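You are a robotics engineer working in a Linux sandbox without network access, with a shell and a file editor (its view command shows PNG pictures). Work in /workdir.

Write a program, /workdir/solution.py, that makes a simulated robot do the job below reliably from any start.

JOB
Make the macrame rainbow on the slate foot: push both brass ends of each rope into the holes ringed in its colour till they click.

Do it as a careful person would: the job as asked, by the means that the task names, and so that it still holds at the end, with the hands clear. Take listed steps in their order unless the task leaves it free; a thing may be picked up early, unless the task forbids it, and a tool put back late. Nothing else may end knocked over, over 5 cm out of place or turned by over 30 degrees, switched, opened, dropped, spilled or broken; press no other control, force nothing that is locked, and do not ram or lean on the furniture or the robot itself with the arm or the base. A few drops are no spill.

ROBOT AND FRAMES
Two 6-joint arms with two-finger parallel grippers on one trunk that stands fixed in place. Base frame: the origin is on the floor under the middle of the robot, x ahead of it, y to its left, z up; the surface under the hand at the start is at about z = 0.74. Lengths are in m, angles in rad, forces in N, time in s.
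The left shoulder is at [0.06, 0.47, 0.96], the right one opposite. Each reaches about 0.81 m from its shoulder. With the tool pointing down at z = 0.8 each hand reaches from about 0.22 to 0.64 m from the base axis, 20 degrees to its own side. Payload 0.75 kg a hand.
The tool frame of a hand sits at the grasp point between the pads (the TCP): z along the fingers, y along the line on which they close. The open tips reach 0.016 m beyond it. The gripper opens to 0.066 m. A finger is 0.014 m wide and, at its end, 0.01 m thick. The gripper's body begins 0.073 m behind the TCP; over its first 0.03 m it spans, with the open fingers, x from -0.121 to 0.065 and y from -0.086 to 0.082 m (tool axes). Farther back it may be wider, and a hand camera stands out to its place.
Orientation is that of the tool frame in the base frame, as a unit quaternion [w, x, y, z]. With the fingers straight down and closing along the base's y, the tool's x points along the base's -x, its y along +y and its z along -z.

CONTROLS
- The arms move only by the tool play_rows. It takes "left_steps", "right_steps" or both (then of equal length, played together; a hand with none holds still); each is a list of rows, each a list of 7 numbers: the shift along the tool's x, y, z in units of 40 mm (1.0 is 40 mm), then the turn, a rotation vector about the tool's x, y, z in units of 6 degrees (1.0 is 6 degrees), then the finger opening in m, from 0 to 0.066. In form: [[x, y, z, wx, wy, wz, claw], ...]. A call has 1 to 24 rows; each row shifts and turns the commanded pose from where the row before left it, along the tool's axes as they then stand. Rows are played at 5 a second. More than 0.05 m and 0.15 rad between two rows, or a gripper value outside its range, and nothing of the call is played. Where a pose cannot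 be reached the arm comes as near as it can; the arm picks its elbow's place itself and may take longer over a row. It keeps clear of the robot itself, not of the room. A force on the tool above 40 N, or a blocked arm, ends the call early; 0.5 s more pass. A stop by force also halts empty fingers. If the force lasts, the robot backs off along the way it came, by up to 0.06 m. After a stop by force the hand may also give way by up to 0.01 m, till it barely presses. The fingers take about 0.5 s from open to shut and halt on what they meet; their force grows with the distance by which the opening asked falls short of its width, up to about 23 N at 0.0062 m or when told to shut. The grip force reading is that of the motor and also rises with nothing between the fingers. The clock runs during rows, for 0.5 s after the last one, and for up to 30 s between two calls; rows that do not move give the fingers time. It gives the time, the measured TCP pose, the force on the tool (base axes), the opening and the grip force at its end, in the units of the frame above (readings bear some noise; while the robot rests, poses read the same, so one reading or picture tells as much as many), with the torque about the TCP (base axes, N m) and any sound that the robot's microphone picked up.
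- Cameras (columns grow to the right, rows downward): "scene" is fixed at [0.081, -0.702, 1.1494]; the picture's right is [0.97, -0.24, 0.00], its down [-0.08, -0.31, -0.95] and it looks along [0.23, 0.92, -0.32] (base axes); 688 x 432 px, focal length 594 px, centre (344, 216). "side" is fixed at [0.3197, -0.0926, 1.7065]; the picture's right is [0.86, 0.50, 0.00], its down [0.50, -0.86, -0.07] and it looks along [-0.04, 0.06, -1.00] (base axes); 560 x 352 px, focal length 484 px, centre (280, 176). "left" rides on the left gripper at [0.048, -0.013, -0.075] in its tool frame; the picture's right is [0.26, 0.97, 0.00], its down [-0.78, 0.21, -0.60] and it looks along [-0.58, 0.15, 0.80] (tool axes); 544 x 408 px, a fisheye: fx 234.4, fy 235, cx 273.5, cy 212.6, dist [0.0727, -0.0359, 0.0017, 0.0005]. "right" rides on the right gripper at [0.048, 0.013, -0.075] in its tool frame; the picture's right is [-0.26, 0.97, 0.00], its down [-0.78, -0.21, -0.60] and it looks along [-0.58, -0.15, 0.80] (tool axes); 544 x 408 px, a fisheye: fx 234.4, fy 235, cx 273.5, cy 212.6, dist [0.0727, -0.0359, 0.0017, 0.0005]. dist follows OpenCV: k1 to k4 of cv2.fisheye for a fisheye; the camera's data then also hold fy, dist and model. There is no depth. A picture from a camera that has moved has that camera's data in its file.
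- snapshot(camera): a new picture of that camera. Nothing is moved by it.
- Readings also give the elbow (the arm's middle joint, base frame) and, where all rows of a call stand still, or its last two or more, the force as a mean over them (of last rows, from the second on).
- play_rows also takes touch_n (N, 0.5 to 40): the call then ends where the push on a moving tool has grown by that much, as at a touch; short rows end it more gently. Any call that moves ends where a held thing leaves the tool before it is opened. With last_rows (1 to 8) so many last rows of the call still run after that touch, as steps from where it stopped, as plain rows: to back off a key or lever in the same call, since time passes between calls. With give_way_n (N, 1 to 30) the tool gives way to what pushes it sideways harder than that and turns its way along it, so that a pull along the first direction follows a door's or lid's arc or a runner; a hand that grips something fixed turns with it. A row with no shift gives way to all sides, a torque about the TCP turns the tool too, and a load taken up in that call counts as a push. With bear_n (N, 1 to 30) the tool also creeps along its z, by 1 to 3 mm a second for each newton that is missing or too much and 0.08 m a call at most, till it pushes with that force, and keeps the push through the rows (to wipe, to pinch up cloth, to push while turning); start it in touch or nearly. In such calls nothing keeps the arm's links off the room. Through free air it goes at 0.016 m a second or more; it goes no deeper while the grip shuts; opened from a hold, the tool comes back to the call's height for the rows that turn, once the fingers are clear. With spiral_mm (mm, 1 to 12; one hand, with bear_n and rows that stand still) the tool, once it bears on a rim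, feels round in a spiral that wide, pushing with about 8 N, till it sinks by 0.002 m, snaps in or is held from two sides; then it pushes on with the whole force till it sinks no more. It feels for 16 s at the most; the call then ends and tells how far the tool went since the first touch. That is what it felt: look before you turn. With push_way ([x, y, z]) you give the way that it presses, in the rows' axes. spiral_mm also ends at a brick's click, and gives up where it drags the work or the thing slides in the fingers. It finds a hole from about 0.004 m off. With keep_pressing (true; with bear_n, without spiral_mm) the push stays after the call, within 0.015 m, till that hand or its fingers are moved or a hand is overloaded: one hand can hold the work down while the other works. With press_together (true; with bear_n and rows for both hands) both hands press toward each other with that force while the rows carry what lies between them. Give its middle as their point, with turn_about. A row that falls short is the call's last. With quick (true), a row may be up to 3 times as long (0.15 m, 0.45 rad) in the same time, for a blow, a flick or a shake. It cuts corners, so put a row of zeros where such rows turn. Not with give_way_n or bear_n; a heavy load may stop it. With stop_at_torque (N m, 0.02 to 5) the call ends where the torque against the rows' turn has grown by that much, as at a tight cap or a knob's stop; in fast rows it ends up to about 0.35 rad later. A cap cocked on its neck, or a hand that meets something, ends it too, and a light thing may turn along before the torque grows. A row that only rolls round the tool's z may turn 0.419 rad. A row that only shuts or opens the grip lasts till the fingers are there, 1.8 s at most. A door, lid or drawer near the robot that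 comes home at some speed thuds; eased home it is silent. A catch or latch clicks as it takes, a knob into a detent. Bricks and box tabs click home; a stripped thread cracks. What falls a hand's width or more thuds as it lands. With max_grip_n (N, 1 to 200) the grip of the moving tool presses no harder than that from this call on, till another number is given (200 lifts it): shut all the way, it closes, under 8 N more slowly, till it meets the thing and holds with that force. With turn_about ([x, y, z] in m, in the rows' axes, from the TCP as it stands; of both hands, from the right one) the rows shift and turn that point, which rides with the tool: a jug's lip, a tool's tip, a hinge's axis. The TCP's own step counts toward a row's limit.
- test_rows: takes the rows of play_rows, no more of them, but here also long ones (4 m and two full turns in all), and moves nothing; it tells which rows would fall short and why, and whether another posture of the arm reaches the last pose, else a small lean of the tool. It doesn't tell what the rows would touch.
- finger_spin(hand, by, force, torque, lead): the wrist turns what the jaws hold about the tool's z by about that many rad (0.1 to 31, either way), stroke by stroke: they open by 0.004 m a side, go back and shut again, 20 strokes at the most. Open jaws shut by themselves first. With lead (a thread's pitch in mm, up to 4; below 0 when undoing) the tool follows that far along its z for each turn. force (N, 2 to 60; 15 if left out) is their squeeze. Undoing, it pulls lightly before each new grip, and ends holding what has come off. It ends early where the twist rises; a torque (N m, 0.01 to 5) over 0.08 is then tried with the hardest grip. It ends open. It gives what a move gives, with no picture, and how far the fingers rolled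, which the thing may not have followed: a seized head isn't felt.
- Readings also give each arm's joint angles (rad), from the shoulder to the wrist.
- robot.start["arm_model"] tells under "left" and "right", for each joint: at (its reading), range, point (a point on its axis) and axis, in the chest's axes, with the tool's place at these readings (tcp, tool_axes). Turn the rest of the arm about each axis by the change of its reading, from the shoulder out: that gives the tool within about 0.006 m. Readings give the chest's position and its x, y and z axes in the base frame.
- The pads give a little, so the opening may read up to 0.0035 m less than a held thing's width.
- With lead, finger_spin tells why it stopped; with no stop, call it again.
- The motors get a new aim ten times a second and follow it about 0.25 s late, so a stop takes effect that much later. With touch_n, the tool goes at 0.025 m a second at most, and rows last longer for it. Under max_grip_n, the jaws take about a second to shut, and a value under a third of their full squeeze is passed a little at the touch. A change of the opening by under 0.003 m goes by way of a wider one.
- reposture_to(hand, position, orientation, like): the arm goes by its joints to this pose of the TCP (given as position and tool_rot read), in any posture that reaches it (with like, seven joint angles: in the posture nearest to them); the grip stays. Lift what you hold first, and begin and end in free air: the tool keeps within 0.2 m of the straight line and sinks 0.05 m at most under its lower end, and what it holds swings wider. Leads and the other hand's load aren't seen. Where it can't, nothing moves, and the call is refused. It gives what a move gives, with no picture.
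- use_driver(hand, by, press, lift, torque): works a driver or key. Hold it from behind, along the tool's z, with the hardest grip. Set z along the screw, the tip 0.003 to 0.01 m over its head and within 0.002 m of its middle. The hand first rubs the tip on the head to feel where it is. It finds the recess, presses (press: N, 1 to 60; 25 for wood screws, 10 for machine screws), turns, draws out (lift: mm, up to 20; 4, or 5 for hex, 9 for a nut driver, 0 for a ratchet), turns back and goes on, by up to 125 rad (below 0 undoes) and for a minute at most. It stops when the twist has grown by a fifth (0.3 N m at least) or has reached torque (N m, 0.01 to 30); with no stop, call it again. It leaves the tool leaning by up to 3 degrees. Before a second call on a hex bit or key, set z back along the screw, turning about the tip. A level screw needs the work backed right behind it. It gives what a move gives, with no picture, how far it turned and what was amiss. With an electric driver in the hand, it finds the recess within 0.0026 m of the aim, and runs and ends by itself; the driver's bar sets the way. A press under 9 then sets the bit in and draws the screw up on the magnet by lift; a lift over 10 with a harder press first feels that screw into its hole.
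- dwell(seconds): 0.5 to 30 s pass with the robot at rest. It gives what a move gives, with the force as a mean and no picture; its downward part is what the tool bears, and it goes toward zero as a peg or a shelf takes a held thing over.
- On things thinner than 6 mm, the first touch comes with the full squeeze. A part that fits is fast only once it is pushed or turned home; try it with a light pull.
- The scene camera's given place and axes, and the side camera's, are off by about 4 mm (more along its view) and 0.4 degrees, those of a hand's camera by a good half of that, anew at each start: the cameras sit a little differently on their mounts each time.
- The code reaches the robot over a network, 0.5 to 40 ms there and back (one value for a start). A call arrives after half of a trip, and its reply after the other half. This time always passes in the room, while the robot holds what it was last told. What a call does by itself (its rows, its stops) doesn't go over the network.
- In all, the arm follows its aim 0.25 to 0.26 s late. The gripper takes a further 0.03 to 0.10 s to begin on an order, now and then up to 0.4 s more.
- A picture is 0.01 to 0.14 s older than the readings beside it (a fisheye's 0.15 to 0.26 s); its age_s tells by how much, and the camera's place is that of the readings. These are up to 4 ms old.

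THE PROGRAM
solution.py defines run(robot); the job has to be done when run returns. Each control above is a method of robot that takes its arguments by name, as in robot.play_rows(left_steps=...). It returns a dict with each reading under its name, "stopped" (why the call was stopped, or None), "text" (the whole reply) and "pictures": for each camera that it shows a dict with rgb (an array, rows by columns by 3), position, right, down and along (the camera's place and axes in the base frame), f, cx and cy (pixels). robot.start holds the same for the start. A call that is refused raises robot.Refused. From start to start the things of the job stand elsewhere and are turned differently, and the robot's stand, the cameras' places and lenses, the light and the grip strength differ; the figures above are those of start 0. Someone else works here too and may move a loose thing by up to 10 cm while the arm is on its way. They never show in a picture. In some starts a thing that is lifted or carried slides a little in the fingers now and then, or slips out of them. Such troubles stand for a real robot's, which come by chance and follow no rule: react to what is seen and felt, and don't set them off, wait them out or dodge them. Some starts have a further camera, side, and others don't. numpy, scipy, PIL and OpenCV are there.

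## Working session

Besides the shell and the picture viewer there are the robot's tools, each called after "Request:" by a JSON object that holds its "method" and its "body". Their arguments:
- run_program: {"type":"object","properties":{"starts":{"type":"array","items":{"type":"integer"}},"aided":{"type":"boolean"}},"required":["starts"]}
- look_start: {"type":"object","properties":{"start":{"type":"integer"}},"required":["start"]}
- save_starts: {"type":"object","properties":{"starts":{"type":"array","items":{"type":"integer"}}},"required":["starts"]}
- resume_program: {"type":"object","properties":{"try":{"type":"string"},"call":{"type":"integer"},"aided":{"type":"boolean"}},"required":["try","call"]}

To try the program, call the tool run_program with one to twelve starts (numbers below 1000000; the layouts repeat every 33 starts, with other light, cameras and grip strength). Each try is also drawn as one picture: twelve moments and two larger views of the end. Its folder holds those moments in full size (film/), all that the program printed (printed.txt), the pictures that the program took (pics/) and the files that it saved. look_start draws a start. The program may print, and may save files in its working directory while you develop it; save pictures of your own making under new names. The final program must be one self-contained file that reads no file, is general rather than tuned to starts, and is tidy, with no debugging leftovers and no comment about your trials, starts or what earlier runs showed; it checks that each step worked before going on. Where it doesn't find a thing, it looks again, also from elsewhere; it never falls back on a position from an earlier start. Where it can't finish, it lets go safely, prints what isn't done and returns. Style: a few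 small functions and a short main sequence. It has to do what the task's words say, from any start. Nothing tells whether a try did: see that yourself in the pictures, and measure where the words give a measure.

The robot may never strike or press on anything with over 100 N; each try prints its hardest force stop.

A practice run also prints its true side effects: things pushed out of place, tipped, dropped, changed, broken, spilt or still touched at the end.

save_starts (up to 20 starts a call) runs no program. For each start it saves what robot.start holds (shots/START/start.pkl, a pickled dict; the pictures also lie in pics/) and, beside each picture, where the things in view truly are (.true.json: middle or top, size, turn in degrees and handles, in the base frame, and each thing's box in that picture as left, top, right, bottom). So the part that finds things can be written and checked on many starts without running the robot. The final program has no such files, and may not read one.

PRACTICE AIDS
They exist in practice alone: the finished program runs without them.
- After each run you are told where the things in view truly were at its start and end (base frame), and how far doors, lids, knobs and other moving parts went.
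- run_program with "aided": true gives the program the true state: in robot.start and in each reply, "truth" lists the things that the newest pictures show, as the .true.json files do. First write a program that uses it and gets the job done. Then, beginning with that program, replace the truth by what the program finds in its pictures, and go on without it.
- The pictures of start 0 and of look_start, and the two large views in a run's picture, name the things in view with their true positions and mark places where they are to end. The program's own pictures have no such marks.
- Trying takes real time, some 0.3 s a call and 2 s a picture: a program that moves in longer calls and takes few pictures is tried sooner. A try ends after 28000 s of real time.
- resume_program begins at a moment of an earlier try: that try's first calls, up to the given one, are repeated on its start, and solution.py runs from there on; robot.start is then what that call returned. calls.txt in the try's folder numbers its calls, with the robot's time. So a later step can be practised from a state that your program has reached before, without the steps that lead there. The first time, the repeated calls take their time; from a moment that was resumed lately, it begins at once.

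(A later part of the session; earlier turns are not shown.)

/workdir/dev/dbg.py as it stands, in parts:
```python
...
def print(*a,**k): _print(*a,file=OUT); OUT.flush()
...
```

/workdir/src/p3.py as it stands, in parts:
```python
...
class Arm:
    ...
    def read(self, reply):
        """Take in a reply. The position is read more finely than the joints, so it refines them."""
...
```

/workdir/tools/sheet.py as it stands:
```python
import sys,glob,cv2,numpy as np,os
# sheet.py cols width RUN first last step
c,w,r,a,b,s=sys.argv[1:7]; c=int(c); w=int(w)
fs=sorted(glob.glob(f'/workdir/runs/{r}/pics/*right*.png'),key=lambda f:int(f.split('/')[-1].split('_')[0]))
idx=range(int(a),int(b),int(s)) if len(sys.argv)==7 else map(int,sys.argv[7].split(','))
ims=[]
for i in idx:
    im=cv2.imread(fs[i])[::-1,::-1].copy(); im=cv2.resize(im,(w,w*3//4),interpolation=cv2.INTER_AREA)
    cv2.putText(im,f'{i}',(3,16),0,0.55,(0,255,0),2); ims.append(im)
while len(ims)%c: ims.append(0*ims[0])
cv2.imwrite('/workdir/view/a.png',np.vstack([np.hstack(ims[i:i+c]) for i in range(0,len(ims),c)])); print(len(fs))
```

View /workdir/view/a.png

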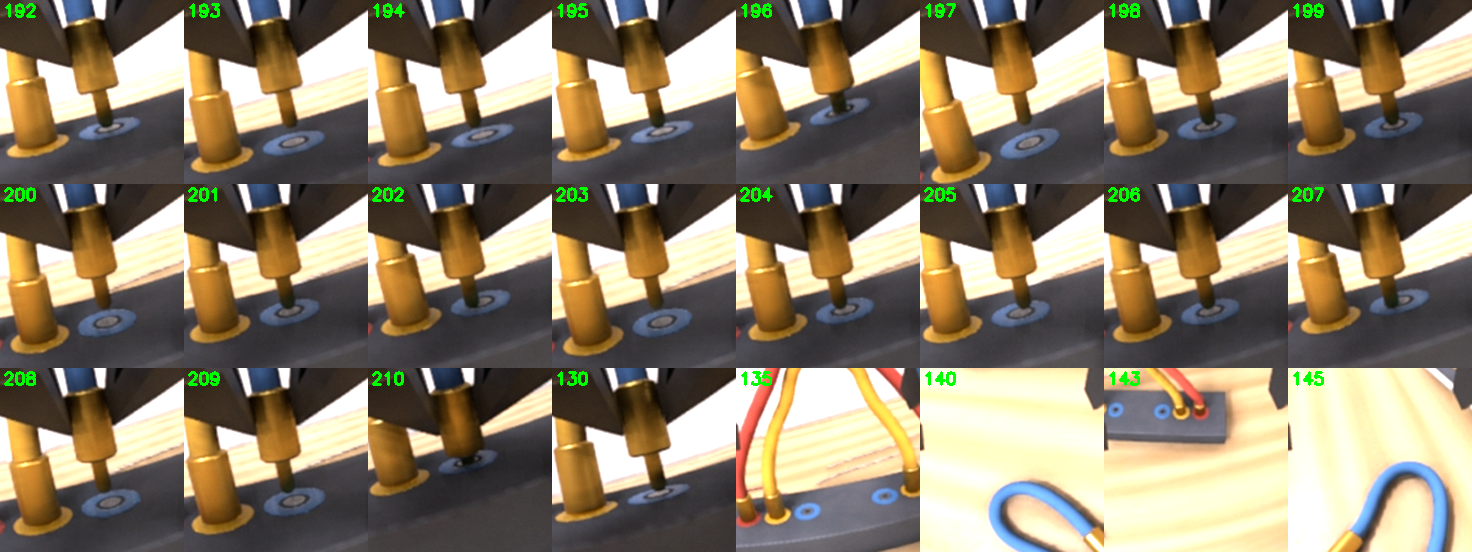

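Request:
{"method": "run_program", "body": {"starts": [824,825,826,827,828,829,830,831,832,833,834,835]}}

```text
start 824: the program ran to its end; ended at 635 s after 539 calls; force stops 0; side effects: none; picture: runs/070_start824/film.png
truly, at the start (base frame, m): blue rope middle [0.456, -0.195, 0.772]; blue rope brass end middle [0.403, -0.167, 0.752], turned -130.0 degrees; blue rope brass end middle [0.399, -0.213, 0.749], turned -103.0 degrees; yellow rope middle [0.35, -0.037, 0.747]; yellow rope brass end middle [0.304, 0.034, 0.748], turned 15.0 degrees; yellow rope brass end middle [0.342, 0.049, 0.748], turned -158.0 degrees; red rope middle [0.225, -0.094, 0.747]; red rope brass end middle [0.191, 0.006, 0.748], turned 10.0 degrees; red rope brass end middle [0.231, 0.012, 0.748], turned -173.0 degrees; rainbow picture card middle [0.449, 0.206, 0.803], turned -86.0 degrees; slate rainbow foot middle [0.484, -0.066, 0.756], turned -99.0 degrees; maroon cord middle [0.616, 0.048, 0.741]
truly, at the end (base frame, m): blue rope middle [0.479, -0.067, 0.838]; blue rope brass end middle [0.487, -0.032, 0.778], turned 170.0 degrees; blue rope brass end middle [0.475, -0.102, 0.778], turned 171.0 degrees; yellow rope middle [0.483, -0.067, 0.856]; yellow rope brass end middle [0.471, -0.129, 0.778], turned -6.0 degrees; yellow rope brass end middle [0.492, -0.004, 0.778], turned -3.0 degrees; red rope middle [0.492, -0.067, 0.877]; red rope brass end middle [0.466, -0.157, 0.78], turned 23.0 degrees; red rope brass end middle [0.497, 0.024, 0.778], turned 1.0 degrees; slate rainbow foot middle [0.482, -0.067, 0.756], turned -100.0 degrees; rainbow picture card middle [0.449, 0.206, 0.803], turned -86.0 degrees
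red rope: the pin sticks in its hole

start 825: the program ran to its end; ended at 773 s after 629 calls; force stops 0; side effects: none; picture: runs/070_start825/film.png
truly, at the start (base frame, m): blue rope middle [0.357, -0.038, 0.747]; blue rope brass end middle [0.352, 0.025, 0.748], turned -15.0 degrees; blue rope brass end middle [0.391, 0.016, 0.748], turned 168.0 degrees; yellow rope middle [0.242, -0.026, 0.757]; yellow rope brass end middle [0.26, 0.057, 0.748], turned -114.0 degrees; yellow rope brass end middle [0.305, 0.031, 0.748], turned 157.0 degrees; red rope middle [0.247, -0.117, 0.753]; red rope brass end middle [0.198, -0.015, 0.748], turned -154.0 degrees; red rope brass end middle [0.264, -0.019, 0.748], turned 178.0 degrees; slate rainbow foot middle [0.508, -0.08, 0.756], turned -107.0 degrees; rainbow picture card middle [0.504, 0.179, 0.803], turned -79.0 degrees; white cord middle [0.616, -0.238, 0.741]
truly, at the end (base frame, m): blue rope middle [0.508, -0.08, 0.838]; blue rope brass end middle [0.497, -0.114, 0.778], turned -17.0 degrees; blue rope brass end middle [0.518, -0.046, 0.778], turned 6.0 degrees; yellow rope middle [0.497, -0.079, 0.854]; yellow rope brass end middle [0.489, -0.14, 0.778], turned -49.0 degrees; yellow rope brass end middle [0.527, -0.019, 0.778], turned -18.0 degrees; red rope middle [0.519, -0.082, 0.871]; red rope brass end middle [0.481, -0.167, 0.778], turned -14.0 degrees; red rope brass end middle [0.535, 0.008, 0.778], turned -84.0 degrees; slate rainbow foot middle [0.508, -0.08, 0.756], turned -107.0 degrees; white cord middle [0.616, -0.238, 0.741]
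yellow rope: the grip is too shallow
yellow rope: the fingers closed on nothing, or on the wrong thing

start 826: the program ran to its end; ended at 817 s after 684 calls; force stops 0; side effects: none; picture: runs/070_start826/film.png
truly, at the start (base frame, m): blue rope middle [0.316, -0.084, 0.747]; blue rope brass end middle [0.315, -0.022, 0.748], turned -149.0 degrees; blue rope brass end middle [0.355, -0.033, 0.748], turned 162.0 degrees; yellow rope middle [0.3, -0.176, 0.75]; yellow rope brass end middle [0.274, -0.08, 0.748], turned 176.0 degrees; yellow rope brass end middle [0.384, -0.127, 0.75], turned 119.0 degrees; red rope middle [0.173, -0.249, 0.746]; red rope brass end middle [0.193, -0.146, 0.748], turned -103.0 degrees; red rope brass end middle [0.23, -0.16, 0.748], turned 158.0 degrees; rainbow picture card middle [0.468, 0.118, 0.803], turned -110.0 degrees; slate rainbow foot middle [0.448, -0.142, 0.756], turned -95.0 degrees; maroon cord middle [0.616, -0.002, 0.741]; white cord middle [0.616, -0.288, 0.741]
truly, at the end (base frame, m): blue rope middle [0.446, -0.144, 0.838]; blue rope brass end middle [0.442, -0.178, 0.778], turned -9.0 degrees; blue rope brass end middle [0.45, -0.107, 0.778], turned -13.0 degrees; yellow rope middle [0.436, -0.14, 0.855]; yellow rope brass end middle [0.439, -0.206, 0.778], turned -35.0 degrees; yellow rope brass end middle [0.453, -0.08, 0.778], turned -30.0 degrees; red rope middle [0.451, -0.144, 0.877]; red rope brass end middle [0.436, -0.234, 0.778], turned -4.0 degrees; red rope brass end middle [0.456, -0.052, 0.779], turned -3.0 degrees; slate rainbow foot middle [0.446, -0.143, 0.756], turned -96.0 degrees; white cord middle [0.616, -0.288, 0.741]
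red rope: the arm fell short: stopped (right hand): the held thing left the tool; the commanded pose is now the measured one
yellow rope: something is in the fingers' way
blue rope: the arm fell short: stopped in row 1 (right hand): the held thing left the tool; the commanded pose is now the measured one

start 827: the program ran to its end; ended at 633 s after 538 calls; force stops 0; side effects: none; picture: runs/070_start827/film.png
truly, at the start (base frame, m): blue rope middle [0.397, -0.155, 0.747]; blue rope brass end middle [0.382, -0.094, 0.748], turned -115.0 degrees; blue rope brass end middle [0.422, -0.096, 0.748], turned 177.0 degrees; yellow rope middle [0.346, -0.048, 0.747]; yellow rope brass end middle [0.338, 0.036, 0.748], turned -24.0 degrees; yellow rope brass end middle [0.377, 0.03, 0.748], turned 175.0 degrees; red rope middle [0.267, -0.077, 0.747]; red rope brass end middle [0.262, 0.028, 0.748], turned -3.0 degrees; red rope brass end middle [0.301, 0.025, 0.748], turned 174.0 degrees; rainbow picture card middle [0.424, 0.189, 0.803], turned -95.0 degrees; slate rainbow foot middle [0.512, -0.08, 0.756], turned -96.0 degrees; white cord middle [0.616, -0.238, 0.741]
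truly, at the end (base frame, m): blue rope middle [0.511, -0.079, 0.838]; blue rope brass end middle [0.506, -0.115, 0.778], turned -8.0 degrees; blue rope brass end middle [0.515, -0.044, 0.778], turned 6.0 degrees; yellow rope middle [0.512, -0.079, 0.858]; yellow rope brass end middle [0.503, -0.143, 0.778], turned -7.0 degrees; yellow rope brass end middle [0.518, -0.016, 0.778], turned -6.0 degrees; red rope middle [0.518, -0.083, 0.877]; red rope brass end middle [0.5, -0.171, 0.778], turned 22.0 degrees; red rope brass end middle [0.521, 0.011, 0.778], turned 13.0 degrees; slate rainbow foot middle [0.51, -0.08, 0.756], turned -97.0 degrees; white cord middle [0.616, -0.238, 0.741]; rainbow picture card middle [0.424, 0.189, 0.803], turned -95.0 degrees
red rope: something is in the fingers' way
yellow rope: the grip is too shallow

start 828: the program ran to its end; ended at 1173 s after 936 calls; force stops 0; side effects: none; picture: runs/070_start828/film.png
truly, at the start (base frame, m): blue rope middle [0.361, -0.104, 0.747]; blue rope brass end middle [0.373, -0.042, 0.748], turned -31.0 degrees; blue rope brass end middle [0.408, -0.061, 0.748], turned 152.0 degrees; yellow rope middle [0.273, -0.009, 0.747]; yellow rope brass end middle [0.284, 0.078, 0.748], turned -107.0 degrees; yellow rope brass end middle [0.321, 0.06, 0.748], turned -135.0 degrees; red rope middle [0.249, -0.322, 0.753]; red rope brass end middle [0.338, -0.266, 0.749], turned -9.0 degrees; red rope brass end middle [0.335, -0.325, 0.749], turned 26.0 degrees; white cord middle [0.616, -0.238, 0.741]; rainbow picture card middle [0.431, 0.202, 0.803], turned -104.0 degrees; slate rainbow foot middle [0.504, -0.08, 0.756], turned -95.0 degrees; red tea towel middle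 [0.491, -0.704, 0.756]; maroon cord middle [0.616, 0.048, 0.741]
truly, at the end (base frame, m): blue rope middle [0.505, -0.082, 0.838]; blue rope brass end middle [0.5, -0.116, 0.778], turned -6.0 degrees; blue rope brass end middle [0.507, -0.045, 0.778], turned -34.0 degrees; yellow rope middle [0.506, -0.081, 0.857]; yellow rope brass end middle [0.497, -0.144, 0.778], turned 1.0 degrees; yellow rope brass end middle [0.509, -0.017, 0.778], turned -4.0 degrees; red rope middle [0.426, 0.117, 0.773]; red rope brass end middle [0.511, 0.012, 0.779], turned -160.0 degrees; red rope brass end middle [0.398, 0.281, 0.749], turned 168.0 degrees; white cord middle [0.616, -0.238, 0.741]; slate rainbow foot middle [0.503, -0.081, 0.756], turned -95.0 degrees; rainbow picture card middle [0.452, 0.211, 0.803], turned -95.0 degrees; red tea towel middle [0.491, -0.704, 0.756]
red rope: no loose end can be gripped
red rope: no loose end can be gripped
red rope: the fingers closed on nothing, or on the wrong thing
red rope: the fingers closed on nothing, or on the wrong thing
red rope: no loose end can be gripped
red rope: the fingers closed on nothing, or on the wrong thing
red rope: the fingers closed on nothing, or on the wrong thing
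red rope: the fingers closed on nothing, or on the wrong thing
red rope: the fingers closed on nothing, or on the wrong thing
red rope: something is in the fingers' way
red rope: the fingers closed on nothing, or on the wrong thing
red rope: the fingers closed on nothing, or on the wrong thing
red rope: the fingers closed on nothing, or on the wrong thing
red rope: the fingers closed on nothing, or on the wrong thing
yellow rope: the grip is too shallow
yellow rope: the grip is too shallow
yellow rope: no loose end can be gripped
Not done: 1 end(s) of the red rope are not plugged in.

start 829: the program ran to its end; ended at 1079 s after 912 calls; force stops 0; side effects: none; picture: runs/070_start829/film.png
truly, at the start (base frame, m): blue rope middle [0.315, -0.069, 0.768]; blue rope brass end middle [0.375, -0.047, 0.749], turned 154.0 degrees; blue rope brass end middle [0.37, -0.103, 0.749], turned 171.0 degrees; yellow rope middle [0.319, -0.085, 0.747]; yellow rope brass end middle [0.296, -0.003, 0.748], turned 1.0 degrees; yellow rope brass end middle [0.338, 0.0, 0.748], turned 86.0 degrees; red rope middle [0.215, -0.076, 0.747]; red rope brass end middle [0.2, 0.029, 0.748], turned -1.0 degrees; red rope brass end middle [0.24, 0.027, 0.748], turned 176.0 degrees; slate rainbow foot middle [0.488, -0.061, 0.756], turned -88.0 degrees; rainbow picture card middle [0.513, 0.193, 0.803], turned -81.0 degrees
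truly, at the end (base frame, m): blue rope middle [0.308, 0.267, 0.747]; blue rope brass end middle [0.264, 0.22, 0.749], turned -82.0 degrees; blue rope brass end middle [0.243, 0.26, 0.748], turned -65.0 degrees; yellow rope middle [0.487, -0.063, 0.858]; yellow rope brass end middle [0.486, -0.126, 0.778], turned 0.0 degrees; yellow rope brass end middle [0.485, 0.001, 0.778], turned -1.0 degrees; red rope middle [0.496, -0.062, 0.876]; red rope brass end middle [0.487, -0.154, 0.778], turned 33.0 degrees; red rope brass end middle [0.484, 0.029, 0.778], turned 0.0 degrees; slate rainbow foot middle [0.485, -0.062, 0.756], turned -89.0 degrees
blue rope: the pin did not go home
blue rope: no loose end can be gripped
blue rope: no loose end can be gripped
blue rope: no loose end can be gripped
blue rope: no loose end can be gripped
blue rope: no loose end can be gripped
blue rope: no loose end can be gripped
blue rope: no loose end can be gripped
blue rope: no loose end can be gripped
blue rope: no loose end can be gripped
blue rope: no loose end can be gripped
blue rope: no loose end can be gripped
blue rope: no loose end can be gripped
blue rope: no loose end can be gripped
Not done: 2 end(s) of the blue rope are not plugged in.

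start 830: the program ran to its end; ended at 742 s after 602 calls; force stops 0; side effects: none; picture: runs/070_start830/film.png
truly, at the start (base frame, m): blue rope middle [0.395, -0.128, 0.747]; blue rope brass end middle [0.351, -0.082, 0.748], turned 23.0 degrees; blue rope brass end middle [0.388, -0.065, 0.748], turned -154.0 degrees; yellow rope middle [0.29, -0.044, 0.747]; yellow rope brass end middle [0.277, 0.042, 0.748], turned -17.0 degrees; yellow rope brass end middle [0.316, 0.034, 0.748], turned 170.0 degrees; red rope middle [0.219, -0.093, 0.747]; red rope brass end middle [0.199, 0.009, 0.748], turned 8.0 degrees; red rope brass end middle [0.238, 0.014, 0.748], turned -173.0 degrees; slate rainbow foot middle [0.488, -0.136, 0.756], turned -96.0 degrees; white cord middle [0.616, -0.238, 0.741]; rainbow picture card middle [0.466, 0.167, 0.803], turned -96.0 degrees; maroon cord middle [0.616, 0.048, 0.741]
truly, at the end (base frame, m): blue rope middle [0.485, -0.138, 0.838]; blue rope brass end middle [0.48, -0.172, 0.779], turned -8.0 degrees; blue rope brass end middle [0.489, -0.102, 0.778], turned -7.0 degrees; yellow rope middle [0.487, -0.133, 0.858]; yellow rope brass end middle [0.477, -0.2, 0.778], turned -4.0 degrees; yellow rope brass end middle [0.493, -0.074, 0.778], turned -9.0 degrees; red rope middle [0.498, -0.143, 0.876]; red rope brass end middle [0.473, -0.228, 0.778], turned 27.0 degrees; red rope brass end middle [0.497, -0.047, 0.778], turned -9.0 degrees; slate rainbow foot middle [0.485, -0.137, 0.756], turned -97.0 degrees; white cord middle [0.616, -0.238, 0.741]; maroon cord middle [0.616, 0.048, 0.741]
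blue rope: the grip is too shallow

start 831: the program ran to its end; ended at 641 s after 524 calls; force stops 0; side effects: none; picture: runs/070_start831/film.png
truly, at the start (base frame, m): blue rope middle [0.346, -0.134, 0.747]; blue rope brass end middle [0.337, -0.071, 0.748], turned 179.0 degrees; blue rope brass end middle [0.377, -0.079, 0.748], turned 169.0 degrees; yellow rope middle [0.283, -0.161, 0.753]; yellow rope brass end middle [0.265, -0.079, 0.748], turned -136.0 degrees; yellow rope brass end middle [0.305, -0.079, 0.748], turned -107.0 degrees; red rope middle [0.253, -0.107, 0.747]; red rope brass end middle [0.221, -0.006, 0.748], turned 7.0 degrees; red rope brass end middle [0.26, -0.001, 0.748], turned -174.0 degrees; rainbow picture card middle [0.46, 0.148, 0.803], turned -108.0 degrees; slate rainbow foot middle [0.49, -0.129, 0.756], turned -68.0 degrees; white cord middle [0.616, -0.288, 0.741]; maroon cord middle [0.616, -0.002, 0.741]
truly, at the end (base frame, m): blue rope middle [0.487, -0.131, 0.838]; blue rope brass end middle [0.499, -0.165, 0.778], turned 20.0 degrees; blue rope brass end middle [0.472, -0.099, 0.778], turned 19.0 degrees; yellow rope middle [0.481, -0.136, 0.858]; yellow rope brass end middle [0.51, -0.191, 0.778], turned 24.0 degrees; yellow rope brass end middle [0.462, -0.073, 0.778], turned 24.0 degrees; red rope middle [0.491, -0.128, 0.877]; red rope brass end middle [0.521, -0.216, 0.778], turned 34.0 degrees; red rope brass end middle [0.451, -0.047, 0.778], turned 23.0 degrees; slate rainbow foot middle [0.486, -0.132, 0.756], turned -68.0 degrees; white cord middle [0.616, -0.288, 0.741]

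start 832: the program ran to its end; ended at 672 s after 558 calls; force stops 0; side effects: none; picture: runs/070_start832/film.png
truly, at the start (base frame, m): blue rope middle [0.413, -0.144, 0.747]; blue rope brass end middle [0.391, -0.085, 0.748], turned 179.0 degrees; blue rope brass end middle [0.431, -0.083, 0.748], turned -178.0 degrees; yellow rope middle [0.354, -0.096, 0.748]; yellow rope brass end middle [0.337, -0.013, 0.748], turned 180.0 degrees; yellow rope brass end middle [0.377, -0.012, 0.748], turned -179.0 degrees; red rope middle [0.293, -0.159, 0.747]; red rope brass end middle [0.256, -0.063, 0.748], turned 20.0 degrees; red rope brass end middle [0.294, -0.05, 0.748], turned -159.0 degrees; rainbow picture card middle [0.456, 0.158, 0.803], turned -92.0 degrees; slate rainbow foot middle [0.515, -0.139, 0.756], turned -100.0 degrees; maroon cord middle [0.666, -0.002, 0.741]
truly, at the end (base frame, m): blue rope middle [0.514, -0.14, 0.838]; blue rope brass end middle [0.508, -0.174, 0.778], turned -11.0 degrees; blue rope brass end middle [0.52, -0.104, 0.778], turned 18.0 degrees; yellow rope middle [0.513, -0.141, 0.858]; yellow rope brass end middle [0.503, -0.202, 0.778], turned -10.0 degrees; yellow rope brass end middle [0.525, -0.076, 0.778], turned -10.0 degrees; red rope middle [0.506, -0.145, 0.876]; red rope brass end middle [0.498, -0.229, 0.778], turned -37.0 degrees; red rope brass end middle [0.53, -0.049, 0.779], turned -12.0 degrees; slate rainbow foot middle [0.514, -0.139, 0.756], turned -100.0 degrees
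red rope: the plug is hidden, or not where it was seen

start 833: the program ran to its end; ended at 790 s after 630 calls; force stops 0; side effects: none; picture: runs/070_start833/film.png
truly, at the start (base frame, m): blue rope middle [0.353, -0.089, 0.747]; blue rope brass end middle [0.333, -0.028, 0.748], turned -117.0 degrees; blue rope brass end middle [0.373, -0.028, 0.748], turned -179.0 degrees; yellow rope middle [0.331, -0.036, 0.752]; yellow rope brass end middle [0.311, 0.045, 0.748], turned 3.0 degrees; yellow rope brass end middle [0.351, 0.047, 0.748], turned -177.0 degrees; red rope middle [0.258, -0.115, 0.747]; red rope brass end middle [0.203, -0.025, 0.748], turned 23.0 degrees; red rope brass end middle [0.24, -0.011, 0.748], turned -160.0 degrees; slate rainbow foot middle [0.461, -0.092, 0.756], turned -99.0 degrees; rainbow picture card middle [0.488, 0.177, 0.803], turned -107.0 degrees; white cord middle [0.616, -0.238, 0.741]; maroon cord middle [0.616, 0.048, 0.741]
truly, at the end (base frame, m): blue rope middle [0.458, -0.094, 0.838]; blue rope brass end middle [0.45, -0.129, 0.778], turned -10.0 degrees; blue rope brass end middle [0.464, -0.059, 0.778], turned 0.0 degrees; yellow rope middle [0.452, -0.095, 0.858]; yellow rope brass end middle [0.445, -0.156, 0.778], turned -7.0 degrees; yellow rope brass end middle [0.47, -0.032, 0.778], turned -12.0 degrees; red rope middle [0.457, -0.094, 0.877]; red rope brass end middle [0.439, -0.184, 0.779], turned -2.0 degrees; red rope brass end middle [0.475, -0.004, 0.778], turned 16.0 degrees; slate rainbow foot middle [0.457, -0.094, 0.756], turned -101.0 degrees; white cord middle [0.616, -0.238, 0.741]
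red rope: the grip is too shallow

start 834: the program ran to its end; ended at 547 s after 469 calls; force stops 0; side effects: none; picture: runs/070_start834/film.png
truly, at the start (base frame, m): blue rope middle [0.382, -0.044, 0.747]; blue rope brass end middle [0.394, 0.019, 0.748], turned 158.0 degrees; blue rope brass end middle [0.428, -0.001, 0.748], turned 150.0 degrees; yellow rope middle [0.324, -0.044, 0.751]; yellow rope brass end middle [0.311, 0.037, 0.748], turned -160.0 degrees; yellow rope brass end middle [0.35, 0.038, 0.748], turned -166.0 degrees; red rope middle [0.244, -0.105, 0.747]; red rope brass end middle [0.221, -0.002, 0.748], turned 3.0 degrees; red rope brass end middle [0.261, 0.0, 0.748], turned -179.0 degrees; slate rainbow foot middle [0.525, -0.122, 0.756], turned -91.0 degrees; white cord middle [0.616, -0.238, 0.741]; rainbow picture card middle [0.529, 0.144, 0.803], turned -85.0 degrees; maroon cord middle [0.616, 0.048, 0.741]
truly, at the end (base frame, m): blue rope middle [0.523, -0.121, 0.838]; blue rope brass end middle [0.522, -0.158, 0.779], turned -2.0 degrees; blue rope brass end middle [0.523, -0.087, 0.778], turned 0.0 degrees; yellow rope middle [0.518, -0.126, 0.857]; yellow rope brass end middle [0.521, -0.186, 0.778], turned -5.0 degrees; yellow rope brass end middle [0.524, -0.059, 0.778], turned 0.0 degrees; red rope middle [0.533, -0.123, 0.876]; red rope brass end middle [0.52, -0.214, 0.778], turned 31.0 degrees; red rope brass end middle [0.524, -0.031, 0.778], turned -1.0 degrees; slate rainbow foot middle [0.522, -0.123, 0.756], turned -91.0 degrees; white cord middle [0.616, -0.238, 0.741]; maroon cord middle [0.616, 0.048, 0.741]

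start 835: the program ran to its end; ended at 970 s after 753 calls; force stops 0; side effects: none; picture: runs/070_start835/film.png
truly, at the start (base frame, m): blue rope middle [0.343, 0.016, 0.747]; blue rope brass end middle [0.346, 0.081, 0.748], turned -31.0 degrees; blue rope brass end middle [0.382, 0.063, 0.748], turned 155.0 degrees; yellow rope middle [0.289, -0.056, 0.753]; yellow rope brass end middle [0.265, 0.021, 0.748], turned -3.0 degrees; yellow rope brass end middle [0.305, 0.021, 0.748], turned -174.0 degrees; red rope middle [0.221, -0.101, 0.747]; red rope brass end middle [0.19, 0.0, 0.748], turned 9.0 degrees; red rope brass end middle [0.229, 0.005, 0.748], turned -174.0 degrees; slate rainbow foot middle [0.462, -0.052, 0.756], turned -90.0 degrees; rainbow picture card middle [0.518, 0.2, 0.803], turned -86.0 degrees
truly, at the end (base frame, m): blue rope middle [0.459, -0.056, 0.838]; blue rope brass end middle [0.461, -0.016, 0.778], turned 180.0 degrees; blue rope brass end middle [0.461, -0.087, 0.778], turned 173.0 degrees; yellow rope middle [0.466, -0.051, 0.858]; yellow rope brass end middle [0.462, 0.012, 0.778], turned -32.0 degrees; yellow rope brass end middle [0.46, -0.115, 0.778], turned 0.0 degrees; red rope middle [0.474, -0.052, 0.876]; red rope brass end middle [0.46, -0.143, 0.778], turned 31.0 degrees; red rope brass end middle [0.462, 0.04, 0.778], turned -2.0 degrees; slate rainbow foot middle [0.461, -0.052, 0.756], turned -91.0 degrees
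yellow rope: something is in the fingers' way
```

View /workdir/runs/070_start828/film.png

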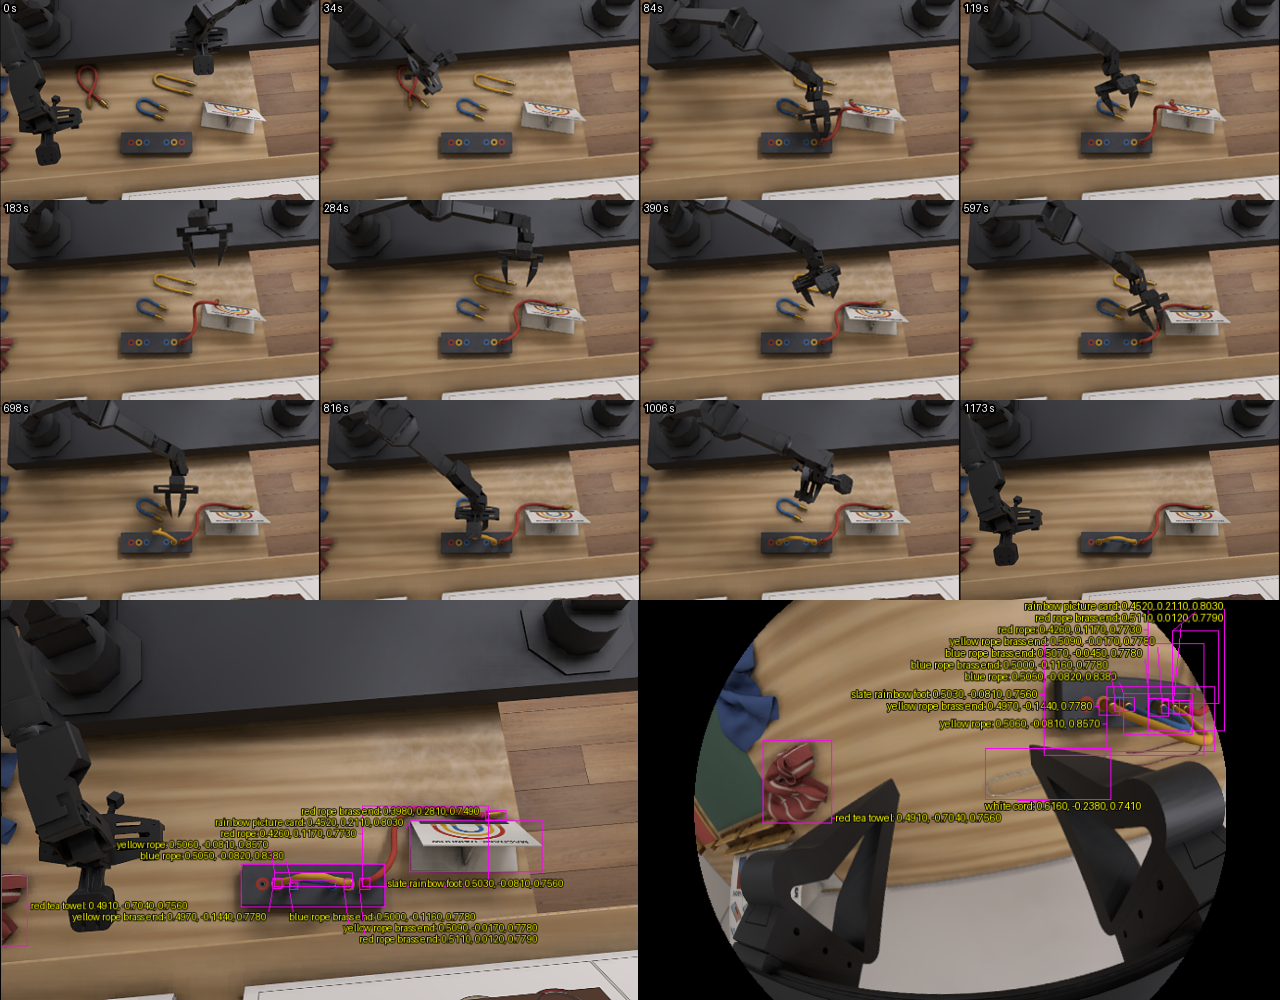

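Request:
{"method": "save_starts", "body": {"starts": [828,829,820]}}

```text
shots/828: start.pkl, pics/000_scene.true.json, pics/000_right.true.json, pics/000_left.true.json, pics/000_side.true.json
shots/829: start.pkl, pics/000_scene.true.json, pics/000_right.true.json, pics/000_left.true.json, pics/000_side.true.json
shots/820: start.pkl, pics/000_scene.true.json, pics/000_right.true.json, pics/000_left.true.json, pics/000_side.true.json
```

```bash
cd /workdir; python tools/sheet.py 6 230 070_start828 0 0 0 9,11,12,13,14,15,16,17,18,19,20,21,22,23,24,26,30,34,36,38,40,44,48,52; python - <<'E'
import re
for r in ('070_start828',):
    print(open(f'/workdir/runs/{r}/calls.txt').read().count('\n'))
E
ls runs/070_start828/film
```

```text
152
935
00_0s.png
01_34s.png
02_84s.png
03_119s.png
04_183s.png
05_284s.png
06_390s.png
07_597s.png
08_698s.png
09_816s.png
10_1006s.png
11_1173s.png
```

View /workdir/view/a.png

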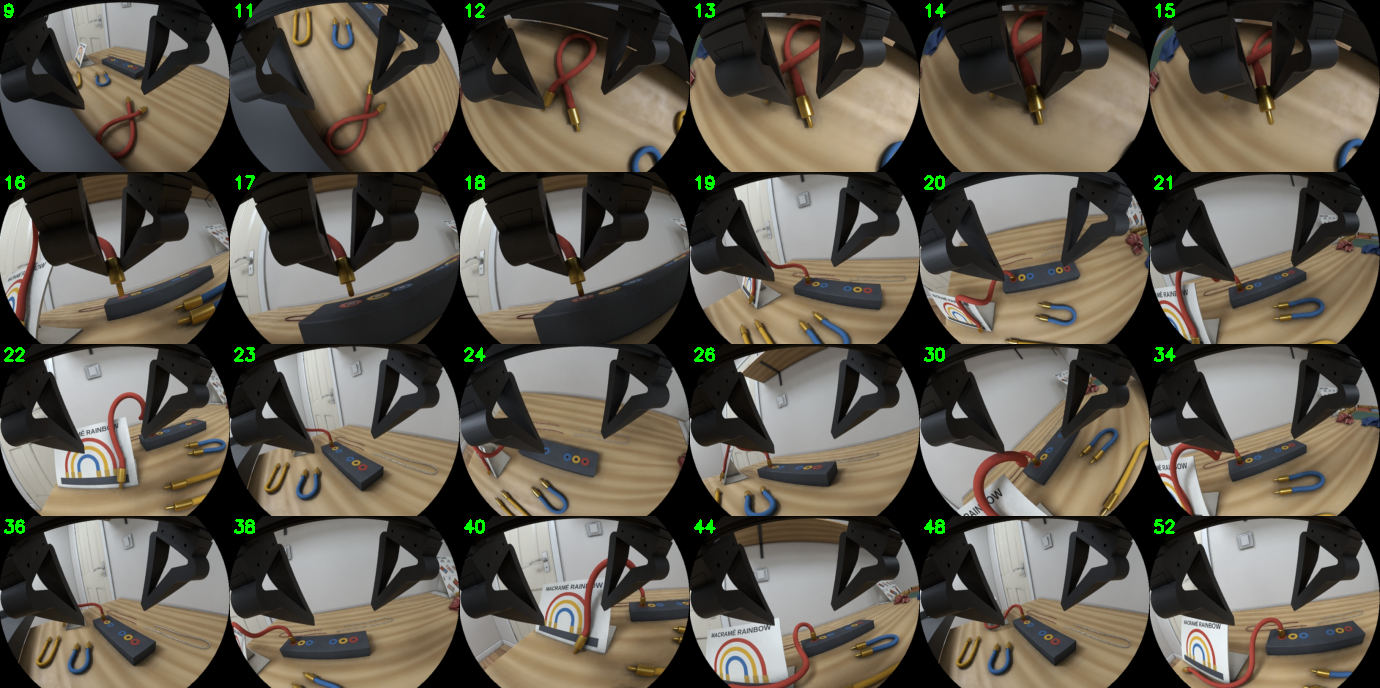

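```bash
cd /workdir; ls runs/070_start829/pics/*right.png | wc -l; python tools/sheet.py 8 175 070_start829 56 136 2
```

```text
191
191
```

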